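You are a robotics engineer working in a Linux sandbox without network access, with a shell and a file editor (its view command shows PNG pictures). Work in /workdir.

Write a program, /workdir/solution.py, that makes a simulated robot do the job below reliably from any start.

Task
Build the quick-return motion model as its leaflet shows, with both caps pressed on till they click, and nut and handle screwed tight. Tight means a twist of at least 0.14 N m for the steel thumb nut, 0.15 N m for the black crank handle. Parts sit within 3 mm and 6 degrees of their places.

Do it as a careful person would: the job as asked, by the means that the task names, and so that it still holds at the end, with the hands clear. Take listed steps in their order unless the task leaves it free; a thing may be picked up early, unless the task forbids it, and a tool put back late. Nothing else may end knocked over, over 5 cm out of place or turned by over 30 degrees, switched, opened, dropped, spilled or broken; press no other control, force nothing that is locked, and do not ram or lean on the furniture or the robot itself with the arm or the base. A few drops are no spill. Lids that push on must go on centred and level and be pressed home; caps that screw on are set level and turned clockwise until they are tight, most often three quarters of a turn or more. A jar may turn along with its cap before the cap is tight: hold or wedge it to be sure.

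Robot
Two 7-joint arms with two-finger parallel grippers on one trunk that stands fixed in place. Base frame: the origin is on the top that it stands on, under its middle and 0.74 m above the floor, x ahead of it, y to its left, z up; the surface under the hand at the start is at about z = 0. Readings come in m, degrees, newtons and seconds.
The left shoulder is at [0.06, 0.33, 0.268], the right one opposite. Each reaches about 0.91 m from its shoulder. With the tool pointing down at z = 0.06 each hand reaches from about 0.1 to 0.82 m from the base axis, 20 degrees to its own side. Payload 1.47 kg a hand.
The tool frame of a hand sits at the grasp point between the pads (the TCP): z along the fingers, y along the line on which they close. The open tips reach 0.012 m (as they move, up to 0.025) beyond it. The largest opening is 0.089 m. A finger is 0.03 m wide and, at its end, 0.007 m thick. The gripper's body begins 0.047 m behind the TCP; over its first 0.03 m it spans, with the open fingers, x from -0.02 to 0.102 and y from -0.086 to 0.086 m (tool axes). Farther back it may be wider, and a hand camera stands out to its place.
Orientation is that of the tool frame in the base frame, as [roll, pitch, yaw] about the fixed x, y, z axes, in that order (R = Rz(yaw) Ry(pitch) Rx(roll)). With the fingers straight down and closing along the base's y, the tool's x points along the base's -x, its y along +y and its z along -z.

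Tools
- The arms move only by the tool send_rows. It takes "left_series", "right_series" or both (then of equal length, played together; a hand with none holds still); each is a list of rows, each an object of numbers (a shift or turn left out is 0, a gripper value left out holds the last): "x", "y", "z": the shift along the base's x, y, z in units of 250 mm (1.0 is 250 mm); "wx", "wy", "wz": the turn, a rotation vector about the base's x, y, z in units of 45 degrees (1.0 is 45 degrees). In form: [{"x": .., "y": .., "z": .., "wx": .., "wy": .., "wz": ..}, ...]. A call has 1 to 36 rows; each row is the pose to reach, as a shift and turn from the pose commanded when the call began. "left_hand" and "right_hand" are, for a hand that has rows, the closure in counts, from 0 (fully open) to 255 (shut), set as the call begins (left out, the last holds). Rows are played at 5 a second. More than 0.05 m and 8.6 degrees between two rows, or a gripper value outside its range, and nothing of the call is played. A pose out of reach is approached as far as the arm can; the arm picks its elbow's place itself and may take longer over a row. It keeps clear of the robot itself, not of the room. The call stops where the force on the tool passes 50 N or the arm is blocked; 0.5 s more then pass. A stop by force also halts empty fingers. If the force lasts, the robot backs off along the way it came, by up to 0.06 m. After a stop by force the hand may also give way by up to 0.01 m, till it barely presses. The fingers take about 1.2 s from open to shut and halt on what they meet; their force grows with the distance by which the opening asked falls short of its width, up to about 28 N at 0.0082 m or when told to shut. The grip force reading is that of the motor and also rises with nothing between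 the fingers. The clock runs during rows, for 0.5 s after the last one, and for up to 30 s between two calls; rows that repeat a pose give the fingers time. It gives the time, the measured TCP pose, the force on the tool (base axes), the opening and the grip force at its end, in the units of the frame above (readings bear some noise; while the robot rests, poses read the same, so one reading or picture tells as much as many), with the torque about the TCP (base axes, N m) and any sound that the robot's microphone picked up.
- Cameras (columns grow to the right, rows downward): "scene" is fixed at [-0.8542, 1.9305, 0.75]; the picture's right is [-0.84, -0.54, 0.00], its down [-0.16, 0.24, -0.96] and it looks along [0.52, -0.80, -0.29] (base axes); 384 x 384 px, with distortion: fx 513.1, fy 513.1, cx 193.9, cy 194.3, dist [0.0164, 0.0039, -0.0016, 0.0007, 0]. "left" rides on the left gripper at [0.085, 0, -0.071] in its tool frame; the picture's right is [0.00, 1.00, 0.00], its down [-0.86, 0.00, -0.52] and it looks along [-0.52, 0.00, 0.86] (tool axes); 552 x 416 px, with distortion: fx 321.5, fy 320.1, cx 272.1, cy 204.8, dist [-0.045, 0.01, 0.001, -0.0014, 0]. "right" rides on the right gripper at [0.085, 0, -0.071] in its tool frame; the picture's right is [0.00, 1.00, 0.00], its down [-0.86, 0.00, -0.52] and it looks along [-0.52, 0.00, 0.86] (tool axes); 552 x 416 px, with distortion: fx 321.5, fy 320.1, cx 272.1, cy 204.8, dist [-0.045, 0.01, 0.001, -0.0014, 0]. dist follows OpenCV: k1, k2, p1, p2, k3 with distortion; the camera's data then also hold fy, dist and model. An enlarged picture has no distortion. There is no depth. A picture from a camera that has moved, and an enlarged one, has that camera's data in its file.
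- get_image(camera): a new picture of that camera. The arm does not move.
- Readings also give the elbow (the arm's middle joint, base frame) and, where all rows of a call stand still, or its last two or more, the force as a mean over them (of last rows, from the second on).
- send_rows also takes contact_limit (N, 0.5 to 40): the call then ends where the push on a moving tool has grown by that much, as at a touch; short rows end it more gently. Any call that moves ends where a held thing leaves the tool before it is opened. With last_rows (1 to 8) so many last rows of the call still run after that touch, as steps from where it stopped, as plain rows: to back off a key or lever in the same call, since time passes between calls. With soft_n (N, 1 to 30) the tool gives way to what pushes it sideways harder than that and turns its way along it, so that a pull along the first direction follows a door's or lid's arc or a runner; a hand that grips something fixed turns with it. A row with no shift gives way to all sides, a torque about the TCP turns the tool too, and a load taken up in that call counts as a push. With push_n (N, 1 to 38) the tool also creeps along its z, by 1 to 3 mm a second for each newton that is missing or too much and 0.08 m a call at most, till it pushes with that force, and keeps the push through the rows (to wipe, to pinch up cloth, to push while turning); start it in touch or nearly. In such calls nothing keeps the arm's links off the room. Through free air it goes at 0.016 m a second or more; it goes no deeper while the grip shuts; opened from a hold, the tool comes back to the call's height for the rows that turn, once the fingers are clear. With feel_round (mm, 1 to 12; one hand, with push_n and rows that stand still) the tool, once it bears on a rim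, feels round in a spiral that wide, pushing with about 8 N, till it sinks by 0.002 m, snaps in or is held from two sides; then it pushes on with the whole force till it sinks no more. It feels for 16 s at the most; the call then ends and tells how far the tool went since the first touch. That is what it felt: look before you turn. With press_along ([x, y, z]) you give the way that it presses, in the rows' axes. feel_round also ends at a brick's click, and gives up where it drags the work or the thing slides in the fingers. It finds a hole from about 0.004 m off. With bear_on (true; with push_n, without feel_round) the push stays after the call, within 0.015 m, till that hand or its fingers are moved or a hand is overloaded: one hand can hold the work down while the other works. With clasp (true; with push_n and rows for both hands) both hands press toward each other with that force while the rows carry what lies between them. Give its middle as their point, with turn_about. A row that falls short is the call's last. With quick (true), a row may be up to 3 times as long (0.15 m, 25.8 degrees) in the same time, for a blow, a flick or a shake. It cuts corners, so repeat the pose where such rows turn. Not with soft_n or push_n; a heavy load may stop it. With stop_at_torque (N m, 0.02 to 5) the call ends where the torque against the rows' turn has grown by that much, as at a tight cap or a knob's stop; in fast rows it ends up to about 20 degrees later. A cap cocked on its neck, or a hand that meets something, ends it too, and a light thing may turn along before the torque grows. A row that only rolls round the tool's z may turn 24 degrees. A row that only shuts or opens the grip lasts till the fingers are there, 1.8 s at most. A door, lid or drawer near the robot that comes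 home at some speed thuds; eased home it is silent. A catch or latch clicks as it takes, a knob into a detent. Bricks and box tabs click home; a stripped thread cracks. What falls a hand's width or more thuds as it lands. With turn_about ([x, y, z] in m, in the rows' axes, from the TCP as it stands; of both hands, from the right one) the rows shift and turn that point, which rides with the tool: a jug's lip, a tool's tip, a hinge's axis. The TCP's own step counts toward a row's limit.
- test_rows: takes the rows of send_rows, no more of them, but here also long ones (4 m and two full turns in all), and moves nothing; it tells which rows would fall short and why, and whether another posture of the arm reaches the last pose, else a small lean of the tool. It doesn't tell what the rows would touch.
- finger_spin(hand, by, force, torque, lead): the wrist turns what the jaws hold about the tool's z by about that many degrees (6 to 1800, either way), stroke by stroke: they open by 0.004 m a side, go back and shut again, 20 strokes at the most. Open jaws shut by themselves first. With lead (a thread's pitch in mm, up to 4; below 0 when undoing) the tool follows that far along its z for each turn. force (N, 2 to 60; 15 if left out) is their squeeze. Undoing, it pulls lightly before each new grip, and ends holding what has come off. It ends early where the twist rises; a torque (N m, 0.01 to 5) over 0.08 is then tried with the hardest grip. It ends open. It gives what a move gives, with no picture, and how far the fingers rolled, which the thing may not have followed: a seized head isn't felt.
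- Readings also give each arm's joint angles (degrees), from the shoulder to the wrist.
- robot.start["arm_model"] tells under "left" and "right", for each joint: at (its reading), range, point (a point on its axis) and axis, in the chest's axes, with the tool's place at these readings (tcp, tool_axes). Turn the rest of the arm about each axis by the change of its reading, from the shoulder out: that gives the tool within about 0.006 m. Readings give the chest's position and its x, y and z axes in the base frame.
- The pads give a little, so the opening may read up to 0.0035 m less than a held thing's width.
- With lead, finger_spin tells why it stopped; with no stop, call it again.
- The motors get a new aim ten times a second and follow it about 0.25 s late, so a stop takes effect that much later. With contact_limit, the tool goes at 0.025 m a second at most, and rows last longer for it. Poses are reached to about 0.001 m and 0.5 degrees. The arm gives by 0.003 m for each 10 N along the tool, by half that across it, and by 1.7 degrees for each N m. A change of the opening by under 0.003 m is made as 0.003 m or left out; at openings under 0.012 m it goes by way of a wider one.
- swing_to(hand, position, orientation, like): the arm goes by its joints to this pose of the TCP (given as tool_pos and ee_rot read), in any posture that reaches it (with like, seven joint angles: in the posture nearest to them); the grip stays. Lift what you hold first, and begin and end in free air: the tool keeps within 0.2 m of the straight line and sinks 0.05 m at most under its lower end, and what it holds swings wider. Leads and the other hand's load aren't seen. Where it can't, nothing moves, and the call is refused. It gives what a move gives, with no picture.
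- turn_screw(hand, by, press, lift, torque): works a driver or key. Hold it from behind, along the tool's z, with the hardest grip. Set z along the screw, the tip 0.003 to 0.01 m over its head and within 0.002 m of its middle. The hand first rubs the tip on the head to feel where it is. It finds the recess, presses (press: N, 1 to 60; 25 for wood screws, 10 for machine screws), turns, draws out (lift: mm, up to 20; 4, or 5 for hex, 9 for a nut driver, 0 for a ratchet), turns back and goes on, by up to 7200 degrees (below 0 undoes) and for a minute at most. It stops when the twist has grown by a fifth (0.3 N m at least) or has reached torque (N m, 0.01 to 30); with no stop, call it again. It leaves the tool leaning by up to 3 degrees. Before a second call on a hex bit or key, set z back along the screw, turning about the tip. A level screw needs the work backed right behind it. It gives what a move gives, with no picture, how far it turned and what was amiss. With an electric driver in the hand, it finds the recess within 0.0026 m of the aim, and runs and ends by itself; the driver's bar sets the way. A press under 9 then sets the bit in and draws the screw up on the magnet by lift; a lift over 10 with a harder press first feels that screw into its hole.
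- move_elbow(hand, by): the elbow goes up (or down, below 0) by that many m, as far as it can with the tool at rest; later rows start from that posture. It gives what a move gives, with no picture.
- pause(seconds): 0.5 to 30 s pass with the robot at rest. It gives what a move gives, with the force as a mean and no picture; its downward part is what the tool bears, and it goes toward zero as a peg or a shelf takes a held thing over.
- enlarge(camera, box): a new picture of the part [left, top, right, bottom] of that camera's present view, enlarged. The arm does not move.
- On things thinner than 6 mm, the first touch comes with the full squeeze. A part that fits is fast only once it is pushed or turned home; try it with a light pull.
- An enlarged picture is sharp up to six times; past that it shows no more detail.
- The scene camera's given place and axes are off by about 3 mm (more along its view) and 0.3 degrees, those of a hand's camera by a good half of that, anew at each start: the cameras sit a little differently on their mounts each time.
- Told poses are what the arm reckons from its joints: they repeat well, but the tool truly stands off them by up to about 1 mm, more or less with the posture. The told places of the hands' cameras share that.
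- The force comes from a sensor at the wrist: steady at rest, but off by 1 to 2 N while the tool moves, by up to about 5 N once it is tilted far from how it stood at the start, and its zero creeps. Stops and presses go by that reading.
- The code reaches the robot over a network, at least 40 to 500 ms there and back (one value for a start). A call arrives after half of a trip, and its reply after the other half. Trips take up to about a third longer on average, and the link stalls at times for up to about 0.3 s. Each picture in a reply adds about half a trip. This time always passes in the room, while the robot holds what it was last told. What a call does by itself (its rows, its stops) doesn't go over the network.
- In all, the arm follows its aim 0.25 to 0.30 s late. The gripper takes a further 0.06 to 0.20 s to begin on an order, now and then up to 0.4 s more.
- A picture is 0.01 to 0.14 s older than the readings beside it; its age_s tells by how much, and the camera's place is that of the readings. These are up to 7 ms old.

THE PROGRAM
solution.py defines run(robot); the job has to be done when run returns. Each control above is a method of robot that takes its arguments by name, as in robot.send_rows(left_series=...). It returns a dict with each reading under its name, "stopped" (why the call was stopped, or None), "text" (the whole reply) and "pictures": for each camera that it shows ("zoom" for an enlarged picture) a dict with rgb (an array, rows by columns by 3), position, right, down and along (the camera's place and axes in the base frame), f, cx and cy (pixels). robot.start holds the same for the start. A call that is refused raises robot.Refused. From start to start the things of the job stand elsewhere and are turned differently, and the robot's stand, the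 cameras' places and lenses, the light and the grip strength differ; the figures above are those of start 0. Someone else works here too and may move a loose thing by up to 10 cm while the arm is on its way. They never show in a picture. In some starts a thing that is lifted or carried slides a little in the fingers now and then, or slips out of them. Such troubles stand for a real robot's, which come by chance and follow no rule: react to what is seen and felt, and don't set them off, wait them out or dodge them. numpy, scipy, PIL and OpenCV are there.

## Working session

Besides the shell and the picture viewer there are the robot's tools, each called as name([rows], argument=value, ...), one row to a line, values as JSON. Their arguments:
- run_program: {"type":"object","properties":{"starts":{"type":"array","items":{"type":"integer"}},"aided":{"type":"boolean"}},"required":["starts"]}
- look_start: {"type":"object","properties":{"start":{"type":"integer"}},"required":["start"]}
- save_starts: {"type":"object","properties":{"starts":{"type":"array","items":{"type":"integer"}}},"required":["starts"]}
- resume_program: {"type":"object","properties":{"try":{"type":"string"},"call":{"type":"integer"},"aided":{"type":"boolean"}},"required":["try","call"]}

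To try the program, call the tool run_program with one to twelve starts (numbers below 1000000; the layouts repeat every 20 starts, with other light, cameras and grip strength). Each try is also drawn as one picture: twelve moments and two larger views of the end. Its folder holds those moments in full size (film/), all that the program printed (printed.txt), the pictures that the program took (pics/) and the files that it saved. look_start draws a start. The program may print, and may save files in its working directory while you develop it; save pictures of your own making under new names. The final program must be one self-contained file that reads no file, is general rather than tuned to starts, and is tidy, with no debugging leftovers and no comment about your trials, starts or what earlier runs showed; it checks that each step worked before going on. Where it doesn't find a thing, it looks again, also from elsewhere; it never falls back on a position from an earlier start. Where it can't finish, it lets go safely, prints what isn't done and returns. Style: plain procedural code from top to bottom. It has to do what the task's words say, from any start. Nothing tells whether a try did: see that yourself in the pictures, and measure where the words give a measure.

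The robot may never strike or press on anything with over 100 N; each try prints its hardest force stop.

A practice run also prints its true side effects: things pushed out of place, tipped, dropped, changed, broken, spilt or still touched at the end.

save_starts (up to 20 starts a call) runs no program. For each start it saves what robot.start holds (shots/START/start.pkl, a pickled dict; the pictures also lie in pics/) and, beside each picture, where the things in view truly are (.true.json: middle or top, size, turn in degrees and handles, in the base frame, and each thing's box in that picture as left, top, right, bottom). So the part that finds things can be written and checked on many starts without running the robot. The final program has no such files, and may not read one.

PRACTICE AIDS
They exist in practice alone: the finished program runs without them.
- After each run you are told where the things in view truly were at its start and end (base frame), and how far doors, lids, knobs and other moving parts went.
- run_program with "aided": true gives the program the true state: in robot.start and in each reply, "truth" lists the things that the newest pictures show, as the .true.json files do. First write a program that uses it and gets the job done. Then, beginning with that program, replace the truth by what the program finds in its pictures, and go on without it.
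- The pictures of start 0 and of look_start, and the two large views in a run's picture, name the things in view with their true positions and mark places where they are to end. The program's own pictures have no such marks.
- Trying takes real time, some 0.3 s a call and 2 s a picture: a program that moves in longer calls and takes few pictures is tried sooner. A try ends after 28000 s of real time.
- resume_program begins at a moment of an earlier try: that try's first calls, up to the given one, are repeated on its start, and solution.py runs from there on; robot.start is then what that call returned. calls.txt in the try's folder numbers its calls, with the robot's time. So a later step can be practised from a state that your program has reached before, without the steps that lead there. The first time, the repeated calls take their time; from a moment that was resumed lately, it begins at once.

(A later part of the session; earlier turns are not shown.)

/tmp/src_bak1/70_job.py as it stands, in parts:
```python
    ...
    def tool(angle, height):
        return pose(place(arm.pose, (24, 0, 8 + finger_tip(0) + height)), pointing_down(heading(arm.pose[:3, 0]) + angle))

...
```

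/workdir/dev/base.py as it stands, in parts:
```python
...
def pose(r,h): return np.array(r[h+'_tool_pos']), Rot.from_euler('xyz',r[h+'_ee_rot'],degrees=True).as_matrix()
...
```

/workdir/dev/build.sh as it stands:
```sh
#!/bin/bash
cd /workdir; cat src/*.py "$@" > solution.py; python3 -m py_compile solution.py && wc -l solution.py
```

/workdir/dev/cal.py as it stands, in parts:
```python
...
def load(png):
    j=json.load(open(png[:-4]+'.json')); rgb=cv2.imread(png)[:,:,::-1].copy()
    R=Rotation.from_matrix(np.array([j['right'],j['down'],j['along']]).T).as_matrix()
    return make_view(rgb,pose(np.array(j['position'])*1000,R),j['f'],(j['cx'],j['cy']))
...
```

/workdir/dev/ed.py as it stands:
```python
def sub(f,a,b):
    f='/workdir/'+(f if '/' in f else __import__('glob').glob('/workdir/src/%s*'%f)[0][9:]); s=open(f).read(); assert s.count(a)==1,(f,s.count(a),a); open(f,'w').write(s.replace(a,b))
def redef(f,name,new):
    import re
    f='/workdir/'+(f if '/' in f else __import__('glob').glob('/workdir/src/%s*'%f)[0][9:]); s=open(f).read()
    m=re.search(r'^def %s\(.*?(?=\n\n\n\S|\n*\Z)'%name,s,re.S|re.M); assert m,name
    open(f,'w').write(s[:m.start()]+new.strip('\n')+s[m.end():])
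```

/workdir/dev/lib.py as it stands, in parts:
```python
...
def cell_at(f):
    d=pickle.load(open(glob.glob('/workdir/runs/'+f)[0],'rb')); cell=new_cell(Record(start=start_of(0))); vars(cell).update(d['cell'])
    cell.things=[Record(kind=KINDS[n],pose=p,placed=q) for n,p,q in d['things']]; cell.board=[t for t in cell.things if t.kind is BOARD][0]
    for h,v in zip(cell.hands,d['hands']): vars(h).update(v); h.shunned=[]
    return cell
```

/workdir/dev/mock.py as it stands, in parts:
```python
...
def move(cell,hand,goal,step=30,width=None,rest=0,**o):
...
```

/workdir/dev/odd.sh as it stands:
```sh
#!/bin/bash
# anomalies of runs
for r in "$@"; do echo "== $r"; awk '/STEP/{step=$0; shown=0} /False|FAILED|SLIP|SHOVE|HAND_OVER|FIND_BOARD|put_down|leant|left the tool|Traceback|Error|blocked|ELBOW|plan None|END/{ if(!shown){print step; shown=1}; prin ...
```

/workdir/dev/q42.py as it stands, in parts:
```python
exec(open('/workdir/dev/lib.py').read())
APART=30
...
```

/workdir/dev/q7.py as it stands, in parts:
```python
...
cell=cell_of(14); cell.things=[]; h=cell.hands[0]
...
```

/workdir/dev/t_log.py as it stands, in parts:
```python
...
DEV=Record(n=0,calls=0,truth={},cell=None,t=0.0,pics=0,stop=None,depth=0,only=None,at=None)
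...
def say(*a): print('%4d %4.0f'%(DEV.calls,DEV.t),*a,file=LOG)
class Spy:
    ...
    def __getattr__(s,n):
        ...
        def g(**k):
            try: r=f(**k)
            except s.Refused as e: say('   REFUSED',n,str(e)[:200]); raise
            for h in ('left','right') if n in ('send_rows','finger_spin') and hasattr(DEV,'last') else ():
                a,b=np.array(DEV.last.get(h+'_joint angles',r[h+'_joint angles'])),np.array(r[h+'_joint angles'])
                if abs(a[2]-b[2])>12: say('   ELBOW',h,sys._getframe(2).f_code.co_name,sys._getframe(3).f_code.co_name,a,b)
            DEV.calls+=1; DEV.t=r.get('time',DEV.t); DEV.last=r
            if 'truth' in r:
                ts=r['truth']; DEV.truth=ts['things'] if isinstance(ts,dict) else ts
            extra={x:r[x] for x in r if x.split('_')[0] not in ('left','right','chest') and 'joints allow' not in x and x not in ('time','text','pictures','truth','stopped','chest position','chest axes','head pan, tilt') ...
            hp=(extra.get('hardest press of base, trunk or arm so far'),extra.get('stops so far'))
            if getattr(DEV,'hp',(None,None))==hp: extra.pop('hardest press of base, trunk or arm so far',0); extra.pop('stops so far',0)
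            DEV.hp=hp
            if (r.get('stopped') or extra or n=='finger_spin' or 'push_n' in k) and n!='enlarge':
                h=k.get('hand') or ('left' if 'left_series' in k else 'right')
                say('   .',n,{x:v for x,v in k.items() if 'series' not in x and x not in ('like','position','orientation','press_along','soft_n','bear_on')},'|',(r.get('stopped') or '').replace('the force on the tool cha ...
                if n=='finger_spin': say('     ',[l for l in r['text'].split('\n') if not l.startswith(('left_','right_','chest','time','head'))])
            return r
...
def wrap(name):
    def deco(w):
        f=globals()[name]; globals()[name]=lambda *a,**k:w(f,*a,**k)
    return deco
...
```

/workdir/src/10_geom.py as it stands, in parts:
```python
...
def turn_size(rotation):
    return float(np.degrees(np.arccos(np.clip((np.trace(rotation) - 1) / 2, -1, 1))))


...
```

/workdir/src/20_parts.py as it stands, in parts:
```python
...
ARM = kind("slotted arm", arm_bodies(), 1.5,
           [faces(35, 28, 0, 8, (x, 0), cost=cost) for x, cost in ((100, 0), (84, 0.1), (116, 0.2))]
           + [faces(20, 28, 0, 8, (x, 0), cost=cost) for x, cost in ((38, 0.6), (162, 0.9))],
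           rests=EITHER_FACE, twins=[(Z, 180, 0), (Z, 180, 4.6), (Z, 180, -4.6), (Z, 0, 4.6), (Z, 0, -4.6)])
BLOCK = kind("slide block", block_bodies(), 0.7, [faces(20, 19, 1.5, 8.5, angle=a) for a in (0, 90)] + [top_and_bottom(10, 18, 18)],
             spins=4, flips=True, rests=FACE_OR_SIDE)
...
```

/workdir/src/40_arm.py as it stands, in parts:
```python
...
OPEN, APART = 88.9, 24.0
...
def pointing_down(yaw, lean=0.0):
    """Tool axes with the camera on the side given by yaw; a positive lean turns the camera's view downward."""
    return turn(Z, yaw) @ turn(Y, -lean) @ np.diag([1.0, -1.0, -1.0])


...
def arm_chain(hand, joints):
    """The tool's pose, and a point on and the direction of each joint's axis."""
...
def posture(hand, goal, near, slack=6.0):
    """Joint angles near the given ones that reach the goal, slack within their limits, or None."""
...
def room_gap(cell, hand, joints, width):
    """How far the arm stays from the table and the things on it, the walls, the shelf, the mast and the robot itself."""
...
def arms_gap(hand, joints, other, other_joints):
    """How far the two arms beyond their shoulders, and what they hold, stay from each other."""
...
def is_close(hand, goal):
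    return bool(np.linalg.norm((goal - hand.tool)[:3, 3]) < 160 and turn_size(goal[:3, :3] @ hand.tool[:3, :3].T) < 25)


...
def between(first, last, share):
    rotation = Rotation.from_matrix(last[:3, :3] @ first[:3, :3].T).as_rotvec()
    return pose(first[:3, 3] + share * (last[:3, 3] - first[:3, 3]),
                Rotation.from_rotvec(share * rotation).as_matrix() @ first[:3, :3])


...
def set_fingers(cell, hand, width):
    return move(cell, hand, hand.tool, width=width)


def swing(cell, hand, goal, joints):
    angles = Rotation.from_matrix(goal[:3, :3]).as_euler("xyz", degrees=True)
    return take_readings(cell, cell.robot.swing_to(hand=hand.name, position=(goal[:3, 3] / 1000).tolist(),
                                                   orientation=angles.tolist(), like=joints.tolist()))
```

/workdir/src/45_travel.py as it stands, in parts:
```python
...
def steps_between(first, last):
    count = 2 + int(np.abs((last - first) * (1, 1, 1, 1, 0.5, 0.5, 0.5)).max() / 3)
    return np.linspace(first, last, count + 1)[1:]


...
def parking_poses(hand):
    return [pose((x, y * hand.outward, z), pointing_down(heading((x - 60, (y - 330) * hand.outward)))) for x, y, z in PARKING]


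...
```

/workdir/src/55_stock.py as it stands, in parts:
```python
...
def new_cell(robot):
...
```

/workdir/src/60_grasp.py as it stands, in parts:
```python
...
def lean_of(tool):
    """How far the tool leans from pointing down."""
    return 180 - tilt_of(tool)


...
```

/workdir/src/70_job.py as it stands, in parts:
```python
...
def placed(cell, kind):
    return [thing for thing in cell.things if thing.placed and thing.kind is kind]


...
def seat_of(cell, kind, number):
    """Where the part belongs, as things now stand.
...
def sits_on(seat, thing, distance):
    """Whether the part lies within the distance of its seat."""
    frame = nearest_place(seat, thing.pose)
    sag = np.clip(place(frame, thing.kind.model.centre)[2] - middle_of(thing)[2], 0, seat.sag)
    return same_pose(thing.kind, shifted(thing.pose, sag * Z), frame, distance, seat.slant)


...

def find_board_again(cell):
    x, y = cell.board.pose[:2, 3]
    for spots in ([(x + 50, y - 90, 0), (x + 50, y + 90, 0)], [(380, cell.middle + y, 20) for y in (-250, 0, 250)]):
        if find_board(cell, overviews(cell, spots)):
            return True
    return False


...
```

```bash
cd /workdir && cp bak/src13/45_travel.py src/45_travel.py && python3 - <<'E'
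exec(open('/workdir/dev/ed.py').read())
redef('45','follow','''def cut_up(hand, goal, joints):
    """The leg to the goal as stops between which the tool keeps near a straight line, if possible with the wrist bent.

    For a wider sweep the robot would pick a route of its own, blind to the room.
    """
    def is_direct(first, last):
        swept, line = points[first:last], np.linspace(points[first], points[last], 20)
        return np.linalg.norm(swept[:, None] - line, axis=2).min(1).max() < 160 and swept[:, 2].min() > line[:, 2].min() - 35

    postures = [hand.joints, *steps_between(hand.joints, joints)]
    tools = np.array([arm_chain(hand, angles)[0] for angles in postures])
    points, end, at, stops = tools[:, :3, 3], len(postures) - 1, 0, []
    while not is_direct(at, end):
        at = max((abs(postures[k][5]) > 20, k) for k in range(at + 1, end) if is_direct(at, k))[1]
        stops.append((tools[at], postures[at]))
    return stops + [(goal, joints)]


def follow(cell, hand, way):
    """Swings the arm from stop to stop; a short leg that it won't swing is gone gently in a straight line."""
    for goal, joints in (stop for leg in way for stop in cut_up(hand, *leg)):
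        try:
            stopped = swing(cell, hand, goal, joints)["stopped"]
        except cell.robot.Refused:
            stopped = (not is_close(hand, goal) or np.abs(joints - hand.joints)[:5].max() > 40
                       or move(cell, hand, goal, 5, contact_limit=8)["stopped"])
        if stopped:
            return False
    return np.linalg.norm(hand.tool[:3, 3] - way[-1][0][:3, 3]) < 5
''')
sub('70','''        find_board_again(cell)
        return None
    seat = seat_of(cell, kind, number)
    above =''','''        find_board_again(cell)
        return None
    if kind is BLOCK and not sits_on(seat_of(cell, ARM, 0), seat.bases[-1], 2.5):
        seat.bases[-1].placed = False  # the slot has swung off the crank pin
        return None
    seat = seat_of(cell, kind, number)
    above =''')
E
cat >> dev/t_log.py <<'E'
@wrap('cut_up')
def _(f,hand,goal,joints):
    r=f(hand,goal,joints)
    if len(r)>1: say('   CUT',len(r),hand.name,hand.joints,joints,hand.tool[:3,3],goal[:3,3])
    return r
@wrap('swing')
def _(f,cell,hand,goal,joints):
    a,p,t0,cpu=hand.joints,hand.tool[:3,3],DEV.t,min(30,time.process_time()-getattr(DEV,'cpu',0)); r=f(cell,hand,goal,joints)
    res=DEV.t-t0-cpu-0.86-0.0194*np.abs(hand.joints-a).max()
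    print(DEV.calls,hand.name,'%.2f %.2f'%(res,cpu),a,joints,hand.joints,p,goal[:3,3],file=SW); return r
SW=open('swings.txt','w',buffering=1)
E
sed -i "s/DEV.calls+=1; DEV.t=r.get('time',DEV.t); DEV.last=r/DEV.calls+=1; DEV.t=r.get('time',DEV.t); DEV.last=r; DEV.cpu=time.process_time()/" dev/t_log.py
sed -i 's/ELBOW|/ELBOW.*lift|ELBOW.*withdraw|/' dev/odd.sh
cat dev/mock.py | head -60
cat > dev/conf.py <<'E'
DEV.resume='/workdir/runs/056_start145/c0182.pkl'; DEV.at=260; DEV.stop=BLOCK
@wrap('restore')
def _(f,cell,name):
    f(cell,name); d=pickle.load(open('/workdir/runs/056_start145/k0246_load_slide_block.pkl','rb')); h=cell.hands[0]
    h.load=[t for t in cell.things if t.kind is BLOCK][0]; h.in_hand=h.gripped=d['pose']; h.squeezed=d['width']; h.grip_width=20.0
@wrap('fit_part')
def _(f,cell,kind,number):
    DEV.stop=None; r=f(cell,kind,number); return r and not placed(cell,BLOCK)
E
dev/build.sh dev/t_log.py
```

```text
# kinematic stand-in: no vision, no physics
__name__='x'; exec(open('/workdir/dev/p1.py').read())
import os
class Mock:
    class Refused(Exception): pass
    def __init__(s,cell): s.cell=cell; s.n=0; s.dist=0
    def swing_to(s,hand,position,orientation,like):
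        h=s.cell.hands[hand=='right']; s.dist+=np.abs(np.array(like)-h.joints).max(); h.joints=np.array(like); h.tool=arm_chain(h,h.joints)[0]; s.n+=1; return dict(stopped=None)
def take_readings(cell,r):
    if 'left_tool_pos' in r:
        for h in cell.hands: h.joints=np.array(r[h.name+'_joint angles']); h.tool=arm_chain(h,h.joints)[0]; h.width=OPEN; h.force=np.zeros(3)
    return r
OUT=[]
def ik7(hand,goal):
    j=hand.joints.copy()
    for _ in range(60):
        tool,points,axes=arm_chain(hand,j); miss=np.append(goal[:3,3]-tool[:3,3],300*cv2.Rodrigues(goal[:3,:3]@tool[:3,:3].T)[0])
        if np.linalg.norm(miss)<0.3: return j if (j>hand.limits[:,0]).all() and (j<hand.limits[:,1]).all() else None
        E=np.vstack([np.einsum("kij,kj->ik",cross_matrix(axes),tool[:3,3]-points),300*axes.T]); st=np.degrees(np.linalg.solve(E.T@E+60*np.eye(7),E.T@miss)); j=j+st/max(1,np.abs(st).max()/5)
def move(cell,hand,goal,step=30,width=None,rest=0,**o):
    q=ik7(hand,goal)
    if posture(hand,goal,hand.joints,slack=3) is None: OUT.append('[ELBOW %s/%s %s]'%(sys._getframe(1).f_code.co_name,sys._getframe(2).f_code.co_name,hand.joints.round()))
    else: q=posture(hand,goal,hand.joints,slack=3)
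    if q is None: OUT.append('[NOIK %s]'%hand.joints.round())
    else:
        hand.joints=q; g=room_gap(cell,hand,q,hand.width); a=arms_gap(hand,q,other_hand(cell,hand),other_hand(cell,hand).joints)
        if g<0 or a<5: OUT.append('[gap %.0f %.0f %s %s l%.0f %s]'%(g,a,sys._getframe(1).f_code.co_name,goal[:3,3].round(),lean_of(goal),q.round()))
    hand.tool=goal
    if 'push_n' in o: cell.heard+='snap'; hand.force=Z*o['push_n']
    if width is not None: hand.width=width if width>0 else getattr(cell,"want",0)*(sys._getframe(2).f_code.co_name=="grip")
    return dict(stopped=None,text='click')
def look(cell,hand,*a): return Record(camera=camera_of(hand,hand.tool))
def refine(model,frame,*a,**k): return frame
def support(*a): return Record(edges=1,score=1)
def inspect(cell,thing): return bool(close_views(cell,place(thing.pose,thing.kind.cloud[::10]),32,3.5)) or OUT.append('[NOVIEW]') or True
def measure_load(cell,hand): pass
def screw_on(cell,hand,l): return True
def true_pose(cell,thing,frame,views): return frame,1
def wrap(name):
    def deco(w):
        f=globals()[name]; globals()[name]=lambda *a,**k:w(f,*a,**k)
    return deco
@wrap('grip')
def _(f,cell,thing,p):
    cell.want=p.width; OUT.append('%s%.1f'%(p.hand.name[0],p.cost)+('+%d'%round(p.opening-p.width) if p.opening-p.width<17 else '')+('p%.0f'%lean_of(p.frame) if lean_of(p.frame)>1 else '')); return f(cell,thing,p)
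@wrap('travel')
def _(f,cell,hand,goal,*a):
    n=len(hand.shunned); r=f(cell,hand,goal,*a)
    if not r and len(hand.shunned)>n: 
        j=hand.shunned[n]; ws=list(routes(cell,hand,goal,j)); o=other_hand(cell,hand)
        OUT.append('[T%s %s]'%(hand.name[0],'noroute' if not ws else 'arm%.0f'%max(min(arms_gap(hand,q,o,o.joints) for q in postures_along(hand,w)) for w in ws))); cell.failed=(hand,goal)
    return r
@wrap('put_down')
def _(f,cell,hand):
    th=hand.load; r=f(cell,hand); OUT.append('lay' if r else '[NOLAY]')
    if r:
        t=tilt_of(th.pose); z=th.pose[:3,2]; w=Z if t<45 else -Z if t>135 else unit(z*(1,1,0)); th.pose=turned_about(th.pose,middle_of(th),turn_onto(z,w)); th.pose=shifted(th.pose,-Z*height_over_floor(standing(cell),th.kind,th.pose)); OUT.append('%.0f'%t)
    return r
@wrap('shove')
def _(f,cell,th):
2853 solution.py
```

resume_program(try="056_start145", call=260, aided=true)

```text
start 145: the program ran to its end; ended at 589 s after 534 calls; force stops 0; side effects: none; picture: runs/063_start145/film.png
truly, at the start (base frame, m): motion board middle [0.271, -0.044, 0.028], turned -89.0 degrees; blue crank wheel middle [0.282, 0.282, 0.027], turned -91.0 degrees; orange timing pin middle [0.513, 0.258, 0.026], turned -29.0 degrees; yellow slotted arm middle [0.269, 0.392, 0.025], turned 13.0 degrees; brass slide block middle [0.194, 0.253, 0.011], turned -42.0 degrees; guide rail middle [0.33, -0.29, 0.015], turned 157.0 degrees; guide rail middle [0.318, -0.395, 0.015], turned -94.0 degrees; green ram middle [0.437, -0.481, 0.03], turned -71.0 degrees; black link middle [0.235, -0.437, 0.021], turned -1.0 degrees; curved red arrow middle [0.208, -0.269, 0.014], turned -153.0 degrees; double red arrow middle [0.491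, -0.351, 0.012], turned -148.0 degrees; white push cap middle [0.541, 0.316, 0.007], turned -179.0 degrees; white push cap middle [0.287, 0.152, 0.007], turned 6.0 degrees; steel thumb nut middle [0.375, 0.277, 0.015], turned 91.0 degrees; black crank handle middle [0.467, 0.359, 0.019], turned -98.0 degrees; motion model leaflet middle [0.619, -0.073, 0.133], turned -90.0 degrees
truly, at the end (base frame, m): motion board middle [0.271, -0.044, 0.028], turned -89.0 degrees; blue crank wheel middle [0.303, -0.013, 0.038], turned -90.0 degrees; orange timing pin middle [0.27, -0.014, 0.026], turned -34.0 degrees; yellow slotted arm middle [0.324, -0.013, 0.048], turned -77.0 degrees; brass slide block middle [0.324, -0.013, 0.042], turned -77.0 degrees; guide rail middle [0.33, -0.29, 0.015], turned 157.0 degrees; guide rail middle [0.318, -0.395, 0.015], turned -94.0 degrees; green ram middle [0.437, -0.481, 0.03], turned -71.0 degrees; black link middle [0.235, -0.437, 0.021], turned -1.0 degrees; curved red arrow middle [0.208, -0.269, 0.014], turned -153.0 degrees; double red arrow middle [0.491, -0.351, 0.012], turned -148.0 degrees; white push cap middle [0.541, 0.316, 0.007], turned -179.0 degrees; white push cap middle [0.287, 0.152, 0.007], turned 6.0 degrees; steel thumb nut middle [0.375, 0.277, 0.015], turned 91.0 degrees; black crank handle middle [0.467, 0.359, 0.019], turned -98.0 degrees; parts board middle [0.356, 0.319, 0.014], turned -88.0 degrees
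Not fitted: guide rail, guide rail, ram, link, push cap, push cap, crank handle, thumb nut, double arrow, curved arrow
```

```bash
cd /workdir && grep -c REFUSED runs/063_start145/log.txt; grep -v -E "REFUSED|adjust| \. " runs/063_start145/log.txt | awk '{k=$3 $4 $5; if(k==last){n++; if(n<3)print} else {if(n>2)print "   (x" n ")"; n=1; print}; last=k}' | cut -c1-190 | head -70
```

```text
438
 260    0 STEP slide block 0
 260    0    CUT 2 left [  56.5    7.8  -29.4  103.4 -175.9  -70.  -154.1] [ 57.    1.6   0.  138.7 -24.5  37.  -90. ] [370.3 149.4 259.9] [326.1 -12.9 107.4]
 260    0    CUT 2 left [  56.5    7.8  -29.4  103.4 -175.9  -70.  -154.1] [ 57.6  -2.4   0.  137.2 -21.8  42.4 -92.9] [370.3 149.4 259.9] [326.1 -12.9 140.2]
   (x18)
 260    0   TRAVEL FAILED left [370.3 149.4 259.9] -> [326.1 -12.9 107.4] lean 15 yaw -166
 260    0    CUT 2 left [  56.5    7.8  -29.4  103.4 -175.9  -70.  -154.1] [-15.7   9.4  70.  136.1 -36.9  40.6 -84.3] [370.3 149.4 259.9] [350.4  -7.  107.4]
 260    0    CUT 2 left [  56.5    7.8  -29.4  103.4 -175.9  -70.  -154.1] [-15.9  -3.1  70.  135.9 -17.5  40.6 -99.2] [370.3 149.4 259.9] [350.4  -7.  140.2]
   (x12)
 260    0   TRAVEL FAILED left [370.3 149.4 259.9] -> [350.4  -7.  107.4] lean 15 yaw -166
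 260    0    CUT 2 left [  56.5    7.8  -29.4  103.4 -175.9  -70.  -154.1] [-13.9  -7.7  70.  144.3 -13.   33.7 -99.6] [370.3 149.4 259.9] [320.2  11.4 107.4]
 262  399   TRAVEL FAILED left [ 363.6 -140.7  336.6] -> [320.2  11.4 107.4] lean 15 yaw -166
 264  403    CUT 2 left [  -6.5  -18.9   10.9  110.3 -122.8  -67.6 -111.4] [ 128.    15.6  -70.   134.6   -0.1   35.3 -106.9] [364.7  79.9 476.1] [332.  -37.2 107.4]
 264  403   TRAVEL FAILED left [364.7  79.9 476.1] -> [332.  -37.2 107.4] lean 15 yaw -166
 264  403    CUT 2 left [  -6.5  -18.9   10.9  110.3 -122.8  -67.6 -111.4] [ 54.5  -5.8   0.  147.4 -25.2  35.2 -91.6] [364.7  79.9 476.1] [315.4  30.8 107.4]
 264  403    CUT 2 left [  -6.5  -18.9   10.9  110.3 -122.8  -67.6 -111.4] [ 55.2 -10.3   0.  145.7 -22.   41.1 -94.8] [364.7  79.9 476.1] [315.4  30.8 140.2]
   (x14)
 264  403   TRAVEL FAILED left [364.7  79.9 476.1] -> [315.4  30.8 107.4] lean 15 yaw -166
 264  403    CUT 2 left [  -6.5  -18.9   10.9  110.3 -122.8  -67.6 -111.4] [ 59.1   8.7   0.  129.6 -23.4  39.4 -89.3] [364.7  79.9 476.1] [336.7 -56.6 107.4]
 264  403    CUT 2 left [  -6.5  -18.9   10.9  110.3 -122.8  -67.6 -111.4] [ 59.6   5.1   0.  128.1 -21.2  44.3 -91.8] [364.7  79.9 476.1] [336.7 -56.6 140.2]
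   (x17)
 264  403   TRAVEL FAILED left [364.7  79.9 476.1] -> [336.7 -56.6 107.4] lean 15 yaw -166
 264  403    CUT 2 left [  -6.5  -18.9   10.9  110.3 -122.8  -67.6 -111.4] [-15.8  -0.2  70.  136.1 -22.   40.1 -95.7] [364.7  79.9 476.1] [350.4  -7.  132.4]
 264  403    CUT 2 left [  -6.5  -18.9   10.9  110.3 -122.8  -67.6 -111.4] [ -22.9  -30.9   70.   128.1   18.9   56.5 -129.7] [364.7  79.9 476.1] [350.4  -7.  230.2]
   (x12)
 264  403   TRAVEL FAILED left [364.7  79.9 476.1] -> [350.4  -7.  132.4] lean 15 yaw -166
 264  403    CUT 2 left [  -6.5  -18.9   10.9  110.3 -122.8  -67.6 -111.4] [ -13.6  -17.3   70.   143.2    3.    37.5 -112.3] [364.7  79.9 476.1] [320.2  11.4 132.4]
 264  403    CUT 2 left [  -6.5  -18.9   10.9  110.3 -122.8  -67.6 -111.4] [ 30.1 -22.8   0.  134.   -0.   68.8 -39.9] [364.7  79.9 476.1] [370. 150. 260.]
   (x4)
 264  403   TRAVEL FAILED left [364.7  79.9 476.1] -> [320.2  11.4 132.4] lean 15 yaw -166
 264  403    CUT 2 left [  -6.5  -18.9   10.9  110.3 -122.8  -67.6 -111.4] [  85.6    5.6  -35.   135.8  -19.    34.5 -100.2] [364.7  79.9 476.1] [374.7  -1.1 107.4]
 264  403    CUT 2 left [  -6.5  -18.9   10.9  110.3 -122.8  -67.6 -111.4] [ 86.2   0.9 -35.  134.  -20.8  40.6 -99.8] [364.7  79.9 476.1] [374.7  -1.1 140.2]
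   (x5)
 264  403   TRAVEL FAILED left [364.7  79.9 476.1] -> [374.7  -1.1 107.4] lean 15 yaw -166
 264  403    CUT 2 left [  -6.5  -18.9   10.9  110.3 -122.8  -67.6 -111.4] [ -9.2  27.2  70.  125.  -53.   53.4 -72.6] [364.7  79.9 476.1] [361.  -50.7 107.4]
 264  403    CUT 2 left [  -6.5  -18.9   10.9  110.3 -122.8  -67.6 -111.4] [ -9.9  18.1  70.  124.8 -41.6  51.9 -80.6] [364.7  79.9 476.1] [361.  -50.7 140.2]
   (x12)
 264  403   TRAVEL FAILED left [364.7  79.9 476.1] -> [361.  -50.7 107.4] lean 15 yaw -166
 264  403    CUT 2 left [  -6.5  -18.9   10.9  110.3 -122.8  -67.6 -111.4] [ 131.4   21.4  -70.   131.5    8.4   37.6 -109.5] [364.7  79.9 476.1] [312.4 -62.6 107.4]
 264  403    CUT 2 left [  -6.5  -18.9   10.9  110.3 -122.8  -67.6 -111.4] [131.4  10.9 -70.  129.9  -6.8  42.7 -99.4] [364.7  79.9 476.1] [312.4 -62.6 140.2]
   (x6)
 264  403   TRAVEL FAILED left [364.7  79.9 476.1] -> [312.4 -62.6 107.4] lean 15 yaw -166
 264  403    CUT 2 left [  -6.5  -18.9   10.9  110.3 -122.8  -67.6 -111.4] [ -7.7   4.6  70.  133.3 -27.9  44.7 -84.3] [364.7  79.9 476.1] [307.7 -43.1 132.4]
 264  403    CUT 2 left [  -6.5  -18.9   10.9  110.3 -122.8  -67.6 -111.4] [ -13.6  -23.5   70.   126.2    9.2   56.9 -115.2] [364.7  79.9 476.1] [307.7 -43.1 230.2]
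   (x6)
 264  403   TRAVEL FAILED left [364.7  79.9 476.1] -> [307.7 -43.1 132.4] lean 15 yaw -166
 264  403    CUT 2 left [  -6.5  -18.9   10.9  110.3 -122.8  -67.6 -111.4] [ 14.    1.1  35.  140.1 -25.6  34.5 -96.7] [364.7  79.9 476.1] [368.8  23.2 107.4]
 264  403    CUT 2 left [  -6.5  -18.9   10.9  110.3 -122.8  -67.6 -111.4] [  14.5   -4.1   35.   138.8  -18.2   38.9 -103.1] [364.7  79.9 476.1] [368.8  23.2 140.2]
   (x5)
 264  403   TRAVEL FAILED left [364.7  79.9 476.1] -> [368.8  23.2 107.4] lean 15 yaw -166
 264  403    CUT 2 left [  -6.5  -18.9   10.9  110.3 -122.8  -67.6 -111.4] [ -13.7  -26.3   70.   146.5   16.7   38.4 -123.6] [364.7  79.9 476.1] [315.4  30.8 132.4]
 264  403    CUT 2 left [  -6.5  -18.9   10.9  110.3 -122.8  -67.6 -111.4] [ 30.1 -22.8   0.  134.   -0.   68.8 -39.9] [364.7  79.9 476.1] [370. 150. 260.]
   (x3)
 264  403   TRAVEL FAILED left [364.7  79.9 476.1] -> [315.4  30.8 132.4] lean 15 yaw -166
 264  403    CUT 2 left [  -6.5  -18.9   10.9  110.3 -122.8  -67.6 -111.4] [ 51.1   1.6   0.  134.3 -22.1  39.5 -98.7] [364.7  79.9 476.1] [374.7  -1.1 132.4]
 264  403    CUT 2 left [  -6.5  -18.9   10.9  110.3 -122.8  -67.6 -111.4] [  52.3   -6.9    0.   126.6  -17.1   55.1 -104.8] [364.7  79.9 476.1] [374.7  -1.1 230.2]
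   (x5)
 264  403   TRAVEL FAILED left [364.7  79.9 476.1] -> [374.7  -1.1 132.4] lean 15 yaw -166
 264  403    CUT 2 left [  -6.5  -18.9   10.9  110.3 -122.8  -67.6 -111.4] [ 82.5  -2.6 -35.  143.6 -27.3  34.  -96.7] [364.7  79.9 476.1] [364.   42.6 107.4]
 264  403    CUT 2 left [  -6.5  -18.9   10.9  110.3 -122.8  -67.6 -111.4] [ 83.5  -7.9 -35.  141.8 -28.2  40.8 -96.9] [364.7  79.9 476.1] [364.   42.6 140.2]
   (x17)
 264  403   TRAVEL FAILED left [364.7  79.9 476.1] -> [364.   42.6 107.4] lean 15 yaw -166
 264  403    CUT 2 left [  -6.5  -18.9   10.9  110.3 -122.8  -67.6 -111.4] [  87.7   13.6  -35.   127.   -10.8   36.2 -104.1] [364.7  79.9 476.1] [385.3 -44.8 107.4]
 264  403    CUT 2 left [  -6.5  -18.9   10.9  110.3 -122.8  -67.6 -111.4] [  87.9    9.4  -35.   125.4  -13.2   41.7 -103.3] [364.7  79.9 476.1] [385.3 -44.8 140.2]
   (x6)
 264  403   TRAVEL FAILED left [364.7  79.9 476.1] -> [385.3 -44.8 107.4] lean 15 yaw -166
 264  403    CUT 2 left [  -6.5  -18.9   10.9  110.3 -122.8  -67.6 -111.4] [ 97.  -10.1 -35.  149.  -33.   40.3 -78.5] [364.7  79.9 476.1] [266.9  19.  107.4]
 264  403    CUT 2 left [  -6.5  -18.9   10.9  110.3 -122.8  -67.6 -111.4] [ 98.5 -15.6 -35.  146.9 -33.2  47.7 -79.1] [364.7  79.9 476.1] [266.9  19.  140.2]
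   (x7)
 264  403   TRAVEL FAILED left [364.7  79.9 476.1] -> [266.9  19.  107.4] lean 15 yaw -166
 264  403    CUT 2 left [  -6.5  -18.9   10.9  110.3 -122.8  -67.6 -111.4] [ 18.    6.8  35.  129.  -27.2  42.3 -93.9] [364.7  79.9 476.1] [380.6 -25.4 132.4]
```

```bash
cd /workdir && cat > dev/q50.py <<'E'
__name__='x'; exec(open('/workdir/dev/lib.py').read())
import re
cell=cell_at('056_start145/c0182.pkl'); h,o=cell.hands
o.joints=np.array([-1.5,-26.8,-0.1,127.2,0,79.8,0.1]); o.tool=arm_chain(o,o.joints)[0]; h.width=20; o.width=88
print(h.limits.T)
def arr(s): return np.array(s.split(),float)
L=open('/workdir/runs/057_start145/log.txt').read().split('\n')[:34]
def info(a,b):
    S=steps_between(a,b); T=[arm_chain(h,q)[0] for q in S]
    return 'arms %.0f end %.0f room %.0f'%(min(arms_gap(h,q,o,o.joints) for q in S),arms_gap(h,b,o,o.joints),min(room_gap(cell,h,q,20) for q in S)),T[-1][:3,3].round(),'tilt %.0f->%.0f'%(lean_of(arm_chain(h,a)[0]),lean_of(T[-1])),'camz %.2f'%T[-1][2,0]
for l,n in zip(L,L[1:]):
    if 'swing left' in l:
        a,b=[arr(x) for x in re.findall(r'\[([^\]]*)\]',l)[:2]]
        print('REF' if 'REFUSED' in n else 'ok ',b,*info(a,b))
seen=set()
for l in open('/workdir/runs/063_start145/log.txt'):
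    if 'CUT' in l and len(seen)<14 and hash(l)%10==0:
        a,b=[arr(x) for x in re.findall(r'\[([^\]]*)\]',l)[:2]]; h.joints=a; s=cut_up(h,arm_chain(h,b)[0],b)[0][1]; seen.add(l); print(l[:10],s,*info(a,s))
E
python3 dev/q50.py; head -12 runs/063_start145/swings.txt; grep -v -E "REFUSED|adjust| \. |CUT|TRAVEL" runs/063_start145/log.txt | cut -c1-150 | head -50
```

```text
[[-175. -116. -175.   -3. -175.  -95. -175.]
 [ 175.  118.  175.  181.  175.  178.  175.]]
REF [ 57.    1.6   0.  138.7 -24.5  37.  -90. ] arms 90 end 187 room 75 [326. -13. 108.] tilt 0->15 camz -0.26
REF [  56.7    4.7  -14.7  121.1 -100.2  -16.5 -122.1] arms 92 end 92 room 75 [ 381. -149.  271.] tilt 0->53 camz -0.68
ok  [  56.6    6.3  -22.   112.2 -138.   -43.2 -138.1] arms 157 end 157 room 74 [349. -52. 248.] tilt 0->36 camz -0.24
REF [  56.7    4.7  -14.7  121.1 -100.2  -16.5 -122.1] arms 92 end 92 room 129 [ 381. -149.  271.] tilt 36->53 camz -0.68
REF [ 22.    2.   35.  138.6 -26.2  37.5 -88.8] arms 91 end 188 room 130 [326. -13. 107.] tilt 36->15 camz -0.26
REF [  39.1    4.2    6.7  125.3  -82.1   -3.  -113.4] arms 91 end 91 room 130 [ 403. -149.  255.] tilt 36->51 camz -0.76
ok  [  47.6    5.3   -7.5  118.7 -110.   -23.3 -125.8] arms 100 end 100 room 129 [ 370. -137.  269.] tilt 36->51 camz -0.60
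REF [  39.1    4.2    6.7  125.3  -82.1   -3.  -113.4] arms 91 end 91 room 169 [ 403. -149.  255.] tilt 51->51 camz -0.76
REF [ 92.    1.9 -35.  138.9 -22.8  36.6 -91.2] arms 92 end 188 room 123 [326. -13. 107.] tilt 51->15 camz -0.26
REF [  73.9    3.6  -25.6  129.2  -65.     6.4 -109.8] arms 91 end 103 room 153 [ 410. -128.  226.] tilt 51->45 camz -0.71
REF [ 92.7  -2.9 -35.  137.  -24.1  43.  -91.2] arms 88 end 179 room 129 [326. -13. 140.] tilt 51->15 camz -0.26
REF [  74.3    1.2  -25.6  128.2  -65.7    9.6 -109.7] arms 88 end 100 room 156 [ 419. -125.  252.] tilt 51->47 camz -0.74
ok  [  58.8    4.2  -16.2  106.2 -134.4  -29.   -97.1] arms 68 end 68 room 107 [ 369. -137.  324.] tilt 51->51 camz -0.60
REF [ 92.    1.9 -35.  138.9 -22.8  36.6 -91.2] arms 31 end 188 room 116 [326. -13. 107.] tilt 51->15 camz -0.26
REF [ 76.8   3.1 -27.1 122.6 -78.2   3.8 -94.5] arms 31 end 61 room 116 [ 405. -168.  286.] tilt 51->54 camz -0.81
ok  [  69.2    3.6  -23.2  114.5 -106.   -12.6  -96.2] arms 32 end 32 room 115 [ 380. -181.  327.] tilt 51->59 camz -0.82
 260    0  [ 25.98   2.67  27.57 134.54 -43.47  25.1  -96.33] arms 92 end 150 room 75 [382. -68. 157.] tilt 0->29 camz -0.47
 260    0  [  20.75  -22.67   22.93  143.21  -28.92   23.11 -130.13] arms 93 end 194 room 71 [423.  16. 289.] tilt 0->42 camz -0.67
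 260    0  [ 91.61 -10.16 -34.38 126.16 -42.3   45.29 -99.08] arms 47 end 123 room 71 [402. -54. 281.] tilt 0->33 camz -0.54
 260    0  [  80.08  -23.12  -34.07  142.32  -61.23   33.75 -101.6 ] arms 116 end 206 room 72 [422.  23. 263.] tilt 0->40 camz -0.64
 260    0  [  -9.29  -24.35   52.96  123.87  -14.41   34.81 -133.88] arms 86 end 137 room 67 [449. -33. 378.] tilt 0->46 camz -0.72
 260    0  [ 116.84    8.25  -65.8   134.33  -28.51   23.15 -108.02] arms 84 end 148 room 75 [403. -52. 153.] tilt 0->28 camz -0.47
 264  403  [  45.71  -18.65    1.9   132.85  -35.65   35.33 -102.56] arms 165 end 170 room 66 [430.  -5. 333.] tilt 56->41 camz -0.61
 264  403  [ 86.4   -7.26 -33.61 145.79 -33.88  33.83 -87.93] arms 139 end 220 room 69 [335.  18. 123.] tilt 56->18 camz -0.30
 264  403  [ 47.69   3.9    1.9  126.24 -40.69  20.79 -93.14] arms 92 end 105 room 62 [440. -99. 220.] tilt 56->36 camz -0.51
 264  403  [  36.57   -4.      2.08  119.77  -37.15   29.22 -110.19] arms 181 end 181 room 40 [535.  -9. 336.] tilt 56->43 camz -0.65
 264  403  [ -8.95  23.01  64.63 123.66 -59.35  42.4  -76.13] arms 123 end 132 room 54 [417. -70. 136.] tilt 56->24 camz -0.38
 264  403  [  95.48  -10.07  -53.45  120.96  -45.88   30.08 -102.73] arms 175 end 175 room 31 [520. -20. 342.] tilt 56->44 camz -0.63
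 264  403  [  40.68  -11.77    2.27  113.94  -37.46   40.94 -109.18] arms 189 end 189 room 5 [510.  -3. 439.] tilt 56->48 camz -0.71
 264  403  [ 76.76  -3.65 -32.04 141.45 -33.46  27.45 -97.65] arms 164 end 216 room 67 [403.  20. 143.] tilt 56->22 camz -0.36
261 left 393.43 1.74 [  56.5    7.8  -29.4  103.4 -175.9  -70.  -154.1] [  24.3    0.7   16.   122.1 -101.4  -22.6 -129.2] [  28.5    0.6   11.8  122.5  -99.9  -22.4 -130.7] [370.3 149.4 259.9] [ 363.3 -139.7  305.7]
262 left 0.19 0.11 [  28.5    0.6   11.8  122.5  -99.9  -22.4 -130.7] [  30.1    0.3   11.8  113.3 -120.9  -24.6 -107. ] [  29.6    0.4   12.2  113.5 -120.   -24.9 -108. ] [ 363.8 -140.3  305.6] [ 363.8 -140.3  336.6]
263 left 0.37 0.09 [  29.6    0.4   12.2  113.5 -120.   -24.9 -108. ] [  13.2  -13.3   12.2  116.1 -122.8  -44.6 -107.8] [  13.3  -13.4   12.   116.2 -122.7  -44.4 -107.8] [ 363.6 -140.7  336.6] [363.6 -30.7 406.6]
264 left 0.36 0.13 [  13.3  -13.4   12.   116.2 -122.7  -44.4 -107.8] [  -8.   -19.1   12.   110.5 -122.2  -68.  -111.8] [  -6.5  -18.9   10.9  110.3 -122.8  -67.6 -111.4] [364.  -30.5 406.2] [364.   79.5 476.2]
265 left 37.40 14.06 [  -6.5  -18.9   10.9  110.3 -122.8  -67.6 -111.4] [  -7.8  -29.    32.   122.6  -65.7  -23.9 -119.4] [  -8.4  -29.1   32.3  122.   -67.2  -24.1 -117.7] [364.7  79.9 476.1] [416.6 -66.4 580.6]
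266 left 1.76 0.59 [  -8.4  -29.1   32.3  122.   -67.2  -24.1 -117.7] [  -8.    -0.    70.   103.8  -15.5   72.9 -100.1] [  -6.8    0.    68.8  103.8  -15.3   72.9 -100.1] [416.3 -66.7 580.8] [342.6 -80.9 320.2]
267 left -0.04 0.00 [  -6.8    0.    68.8  103.8  -15.3   72.9 -100.1] [ -4.2  19.5  70.  119.5 -40.6  57.4 -78.5] [ -3.2  18.9  68.7 119.4 -39.9  57.  -78.7] [342.5 -80.7 319.3] [342.6 -80.9 162.4]
269 left 0.22 0.04 [ -3.2  18.9  68.7 119.4 -39.9  57.  -78.7] [ -20.1  -42.9   68.7  145.7   35.7   49.3 -144.3] [ -17.5  -39.3   66.8  146.3   31.3   46.8 -141. ] [343.4 -80.9 162.1] [333.8  61.  162.4]
271 left 0.22 5.48 [ -17.5  -39.3   66.8  146.3   31.3   46.8 -141. ] [44.6 33.2  0.  95.  -0.  66.7  0. ] [44.5 33.4  0.  94.9  0.1 66.8  0. ] [334.2  60.9 162. ] [438.4 -42.7  75.3]
278 left 0.20 0.14 [44.2 34.9  0.5 91.  -0.2 69.1  0.3] [ -1.7 -27.1   0.  127.6  -0.   79.5  -0. ] [ -1.7 -27.3   0.  127.8   0.   79.5  -0.2] [446.6 -51.1  82.2] [400. 340. 320.]
279 right 0.07 0.00 [ -1.4 -27.   -0.2 127.5  -0.2  79.6   0.1] [ 50.8 -29.2   0.  163.7  -0.   24.6   0. ] [ 50.6 -29.1   0.3 163.6   0.1  24.5   0.1] [ 400.1 -340.3  319.9] [288.3 -50.4 161.9]
284 right 0.60 0.20 [ 50.6 -29.1   0.3 163.6   0.1  24.5   0.1] [ 50.8   4.3   0.  120.2   0.   66.5   0. ] [ 50.    4.5   0.8 119.9  -0.2  66.8   0.3] [288.4 -49.8 161.6] [330.8   1.8 169.4]
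 260    0 STEP slide block 0
 270  465   seat True board e0.00 d[-3.2 -0.  -0. ] wheel e0.56 d[-0.1  0.3  0.5] d arm e0.47 d[-6.5 -1.   0.4] cpu 5.3
 270  465 STEP slotted arm 0
 273  479   advance left 0.0 F [-0.4  0.3  0.3] off [0.31, 0.12]
 277  485  put_down True [446.6 -51.1  82.2] lean 15
 288  492  inspect slotted arm True [317.7 -14.8  48.5] s0.58 err [-0.3 -0.8  0.5] tilt 0/0 cpu 5.3
 288  492  plan left cost 0.97 open +18 pitch 0 lean 0 yaw -81 at [38.  0. -4.] cpu 0.4
 296  510   advance left 0.3 F [-0.3  0.2  0.4] off [0.5, 0.65]
 297  512  grip True w 20.0/20.0
 301  517   load e0.71 d [-0.05, -0.0, 0.25] [ 0.  -0.1  0. ] err [-0.4 -0.3 -0.2] tilt 0/0 cpu 0.3
 307  520   seat True board e0.19 d[ 0.7  0.7 -0. ] wheel e0.66 d[ 3.6  0.6 -0.4] cpu 0.2
 310  522   load e0.72 d [-0.01, 0.04, 0.03] [-0.1 -0.   0.1] err [-0.7 -0.5 -0.1] tilt 0/0 cpu 0.3
 312  526   advance left 21.2 F [-0.5 -0.2  1.2] off [0.06, -0.41]
 314  532   slide_on True short 0 height -0.2 goal z 59.0 err [ 0.2  0.7 -0.7] tilt 0/0
 324  540   true_pose e0.63 d [-0.3 -1.1  0.3] [-0.1  0.5 -1.7] err [-0.  -0.4  0.7] tilt 1/0 arm [0]
 324  540  seated True e0.47 d [-0.4 -0.7  0. ] truth vs seat err [0.2 0.7 0.3] tilt 0/0
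 324  540 STEP slide block 0
 329  547  inspect slide block True [439.6 -44.6   5.1] s0.60 err [-0.4  0.4  0.1] tilt 0/0 cpu 1.1
 329  547  plan right cost 2.74 open +18 pitch 0 lean 0 yaw 45 at [0.  0.  4.5] cpu 2.4
 335  559   advance left 0.6 F [0.  0.1 0.6] off [-0.29, 0.2]
 336  560  grip True w 20.0/20.0
 339  564   load e0.73 d [0.03, 0.01, 0.2] [-0.   0.2  0. ] err [ 0.  -0.4 -0.3] tilt 0/0 cpu 0.2
 343  568   seat True board e0.04 d[-0.2 -0.7  0.2] wheel e0.66 d[ 2.1 -0.5 -0.3] d arm e0.64 d[ 2.2 -0.5 -0.1] cpu 0.7
 345  571   load e0.78 d [0.01, -0.0, -0.01] [ 0.  0. -0.] err [-0.1 -0.3  0.2] tilt 0/0 cpu 0.2
 347  578   advance left 0.1 F [-0.2  0.1  1.4] off [0.13, 0.2]
 347  578   slide_on True short 4 height -1.9 goal z 68.0 err [-0.1 -0.5 -2.8] tilt 0/0
 354  586   true_pose e0.75 d [ 0.3 -0.2  0.4] [-0.3 -0.1 -0.2] err [ 0.2 -0.7  0.6] tilt 0/0 arm [0]
 354  586  seated True e0.23 d [0. 0. 0.] truth vs seat err [-0.1 -0.5  0.2] tilt 0/0
 356  589 END real 335 cpu 36 rss 266
```

```bash
cd /workdir && python3 - <<'E'
s=open('dev/q50.py').read()
s=s.replace("""    return 'arms""","""    A=arm_chain(h,a)[0]; n=len(T)
    dev=max(turn_size(t[:3,:3]@between(A,T[-1],(i+1)/n)[:3,:3].T) for i,t in enumerate(T))
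    return 'peak %.0f slerpdev %.0f'%(max(lean_of(t) for t in T),dev),'arms""").replace("hash(l)%10==0","len(l)%3==0")
s+='''
a=np.array([-8.4,-29.1,32.3,122,-67.2,-24.1,-117.7]); print(*info(a,np.array([-8,0,70,103.8,-15.5,72.9,-100.1])))
print(*info(np.array([-6.5,-18.9,10.9,110.3,-122.8,-67.6,-111.4]),a))
'''
open('dev/q50.py','w').write(s)
E
python3 dev/q50.py | cut -c1-170; grep -n -A3 "def lean_of" src/*.py
```

```text
[[-175. -116. -175.   -3. -175.  -95. -175.]
 [ 175.  118.  175.  181.  175.  178.  175.]]
REF [ 57.    1.6   0.  138.7 -24.5  37.  -90. ] peak 53 slerpdev 178 arms 90 end 187 room 75 [326. -13. 108.] tilt 0->15 camz -0.26
REF [  56.7    4.7  -14.7  121.1 -100.2  -16.5 -122.1] peak 53 slerpdev 11 arms 92 end 92 room 75 [ 381. -149.  271.] tilt 0->53 camz -0.68
ok  [  56.6    6.3  -22.   112.2 -138.   -43.2 -138.1] peak 36 slerpdev 3 arms 157 end 157 room 74 [349. -52. 248.] tilt 0->36 camz -0.24
REF [  56.7    4.7  -14.7  121.1 -100.2  -16.5 -122.1] peak 53 slerpdev 2 arms 92 end 92 room 129 [ 381. -149.  271.] tilt 36->53 camz -0.68
REF [ 22.    2.   35.  138.6 -26.2  37.5 -88.8] peak 53 slerpdev 21 arms 91 end 188 room 130 [326. -13. 107.] tilt 36->15 camz -0.26
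REF [  39.1    4.2    6.7  125.3  -82.1   -3.  -113.4] peak 53 slerpdev 5 arms 91 end 91 room 130 [ 403. -149.  255.] tilt 36->51 camz -0.76
ok  [  47.6    5.3   -7.5  118.7 -110.   -23.3 -125.8] peak 51 slerpdev 1 arms 100 end 100 room 129 [ 370. -137.  269.] tilt 36->51 camz -0.60
REF [  39.1    4.2    6.7  125.3  -82.1   -3.  -113.4] peak 53 slerpdev 1 arms 91 end 91 room 169 [ 403. -149.  255.] tilt 51->51 camz -0.76
REF [ 92.    1.9 -35.  138.9 -22.8  36.6 -91.2] peak 53 slerpdev 10 arms 92 end 188 room 123 [326. -13. 107.] tilt 51->15 camz -0.26
REF [  73.9    3.6  -25.6  129.2  -65.     6.4 -109.8] peak 53 slerpdev 2 arms 91 end 103 room 153 [ 410. -128.  226.] tilt 51->45 camz -0.71
REF [ 92.7  -2.9 -35.  137.  -24.1  43.  -91.2] peak 54 slerpdev 11 arms 88 end 179 room 129 [326. -13. 140.] tilt 51->15 camz -0.26
REF [  74.3    1.2  -25.6  128.2  -65.7    9.6 -109.7] peak 54 slerpdev 2 arms 88 end 100 room 156 [ 419. -125.  252.] tilt 51->47 camz -0.74
ok  [  58.8    4.2  -16.2  106.2 -134.4  -29.   -97.1] peak 51 slerpdev 1 arms 68 end 68 room 107 [ 369. -137.  324.] tilt 51->51 camz -0.60
REF [ 92.    1.9 -35.  138.9 -22.8  36.6 -91.2] peak 59 slerpdev 20 arms 31 end 188 room 116 [326. -13. 107.] tilt 51->15 camz -0.26
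REF [ 76.8   3.1 -27.1 122.6 -78.2   3.8 -94.5] peak 59 slerpdev 5 arms 31 end 61 room 116 [ 405. -168.  286.] tilt 51->54 camz -0.81
ok  [  69.2    3.6  -23.2  114.5 -106.   -12.6  -96.2] peak 59 slerpdev 1 arms 32 end 32 room 115 [ 380. -181.  327.] tilt 51->59 camz -0.82
 260    0  [ 56.94   2.29  -3.27 134.78 -41.32  25.11 -97.12] peak 53 slerpdev 34 arms 90 end 150 room 75 [381. -66. 155.] tilt 0->28 camz -0.47
 260    0  [ 57.48  -1.27  -3.27 133.44 -38.92  29.91 -99.7 ] peak 56 slerpdev 36 arms 72 end 148 room 74 [386. -62. 188.] tilt 0->30 camz -0.49
 260    0  [  58.55   -8.27   -3.15  126.79  -34.47   43.48 -104.46] peak 64 slerpdev 41 arms 48 end 129 room 71 [401. -50. 276.] tilt 0->32 camz -0.53
 260    0  [ 25.98   2.67  27.57 134.54 -43.47  25.1  -96.33] peak 53 slerpdev 33 arms 92 end 150 room 75 [382. -68. 157.] tilt 0->29 camz -0.47
 260    0  [  26.05   -1.84   28.1   133.67  -36.08   29.82 -101.06] peak 57 slerpdev 37 arms 68 end 149 room 74 [385. -61. 188.] tilt 0->29 camz -0.48
 260    0  [ 88.06   2.56 -34.38 134.96 -39.81  24.76 -98.19] peak 53 slerpdev 34 arms 88 end 150 room 75 [381. -65. 156.] tilt 0->29 camz -0.47
 260    0  [ 88.68  -1.71 -34.38 133.27 -40.97  30.44 -98.19] peak 56 slerpdev 36 arms 71 end 149 room 74 [388. -62. 190.] tilt 0->30 camz -0.49
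 260    0  [ 91.61 -10.16 -34.38 126.16 -42.3   45.29 -99.08] peak 65 slerpdev 41 arms 47 end 123 room 71 [402. -54. 281.] tilt 0->33 camz -0.54
 260    0  [  94.99  -13.53  -34.38  115.49  -41.94   58.8  -100.94] peak 74 slerpdev 179 arms 46 end 122 room 68 [414. -48. 369.] tilt 0->36 camz -0.57
 260    0  [  80.08  -23.12  -34.07  142.32  -61.23   33.75 -101.6 ] peak 62 slerpdev 33 arms 116 end 206 room 72 [422.  23. 263.] tilt 0->40 camz -0.64
 260    0  [-11.57   9.31  64.32 134.23 -44.84  34.28 -88.29] peak 51 slerpdev 179 arms 102 end 166 room 74 [381. -32. 126.] tilt 0->21 camz -0.36
 260    0  [  -7.63   -1.85   58.64  132.19  -35.6    27.96 -105.47] peak 58 slerpdev 37 arms 67 end 148 room 73 [411. -56. 199.] tilt 0->31 camz -0.50
 260    0  [ 39.17 -12.28 -10.11 123.48 -60.47  21.09 -33.15] peak 69 slerpdev 176 arms 149 end 212 room 68 [571.  67. 410.] tilt 0->59 camz -0.16
 260    0  [ 39.17 -12.28 -10.11 123.48 -60.47  21.09 -33.15] peak 69 slerpdev 176 arms 149 end 212 room 68 [571.  67. 410.] tilt 0->59 camz -0.16
 260    0  [ 117.03   -1.53  -65.49  131.84  -41.94   30.   -100.23] peak 57 slerpdev 36 arms 73 end 149 room 73 [412. -54. 195.] tilt 0->31 camz -0.51
peak 86 slerpdev 14 arms 85 end 95 room 54 [343. -81. 320.] tilt 87->15 camz -0.26
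peak 87 slerpdev 7 arms 174 end 174 room 62 [416. -67. 581.] tilt 56->87 camz -0.95
src/60_grasp.py:15:def lean_of(tool):
src/60_grasp.py-16-    """How far the tool leans from pointing down."""
src/60_grasp.py-17-    return 180 - tilt_of(tool)
src/60_grasp.py-18-
```

```bash
cd /workdir && cat > dev/t_swing2.py <<'E'
import pickle
np.set_printoptions(precision=0,suppress=True,linewidth=200)
def run(robot):
    st=robot.start; robot.start=dict(pickle.load(open('/workdir/shots/0/start.pkl','rb')),**{k:v for k,v in st.items() if k!='pictures'})
    cell=new_cell(robot); hand,other=cell.hands; home=hand.joints.copy(); home_tool=hand.tool
    def go(h,j,tool=None):
        j=np.array(j,float); t0=robot.pause(seconds=0.5)['time']; a=h.joints
        try: r=swing(cell,h,arm_chain(h,j)[0] if tool is None else tool,j); print('  ok',h.name,j,'res %.1f'%(r['time']-t0-0.86-0.0194*np.abs(h.joints-a).max()),h.joints); return True
        except robot.Refused as e: print('  REF',j,str(e)[:60]); return False
    def trial():
        for j in ([56.7,4.7,-14.7,121.1,-100.2,-16.5,-122.1],[56.94,2.29,-3.27,134.78,-41.32,25.11,-97.12],[20.75,-22.67,22.93,143.21,-28.92,23.11,-130.13],[30.1,-22.8,0,134,0,68.8,-39.9]):
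            if go(hand,j): go(hand,home,home_tool)
    print('as is'); trial()
    g=pose((250,-520,330),pointing_down(-45)); print('other away'); go(other,posture(other,g,other.joints),g); trial()
    print('no load'); set_fingers(cell,hand,OPEN); trial()
    g=parking_poses(other)[0]; print('other back'); go(other,posture(other,g,other.joints),g); trial()
E
dev/build.sh dev/t_swing2.py
```

```text
2703 solution.py
```

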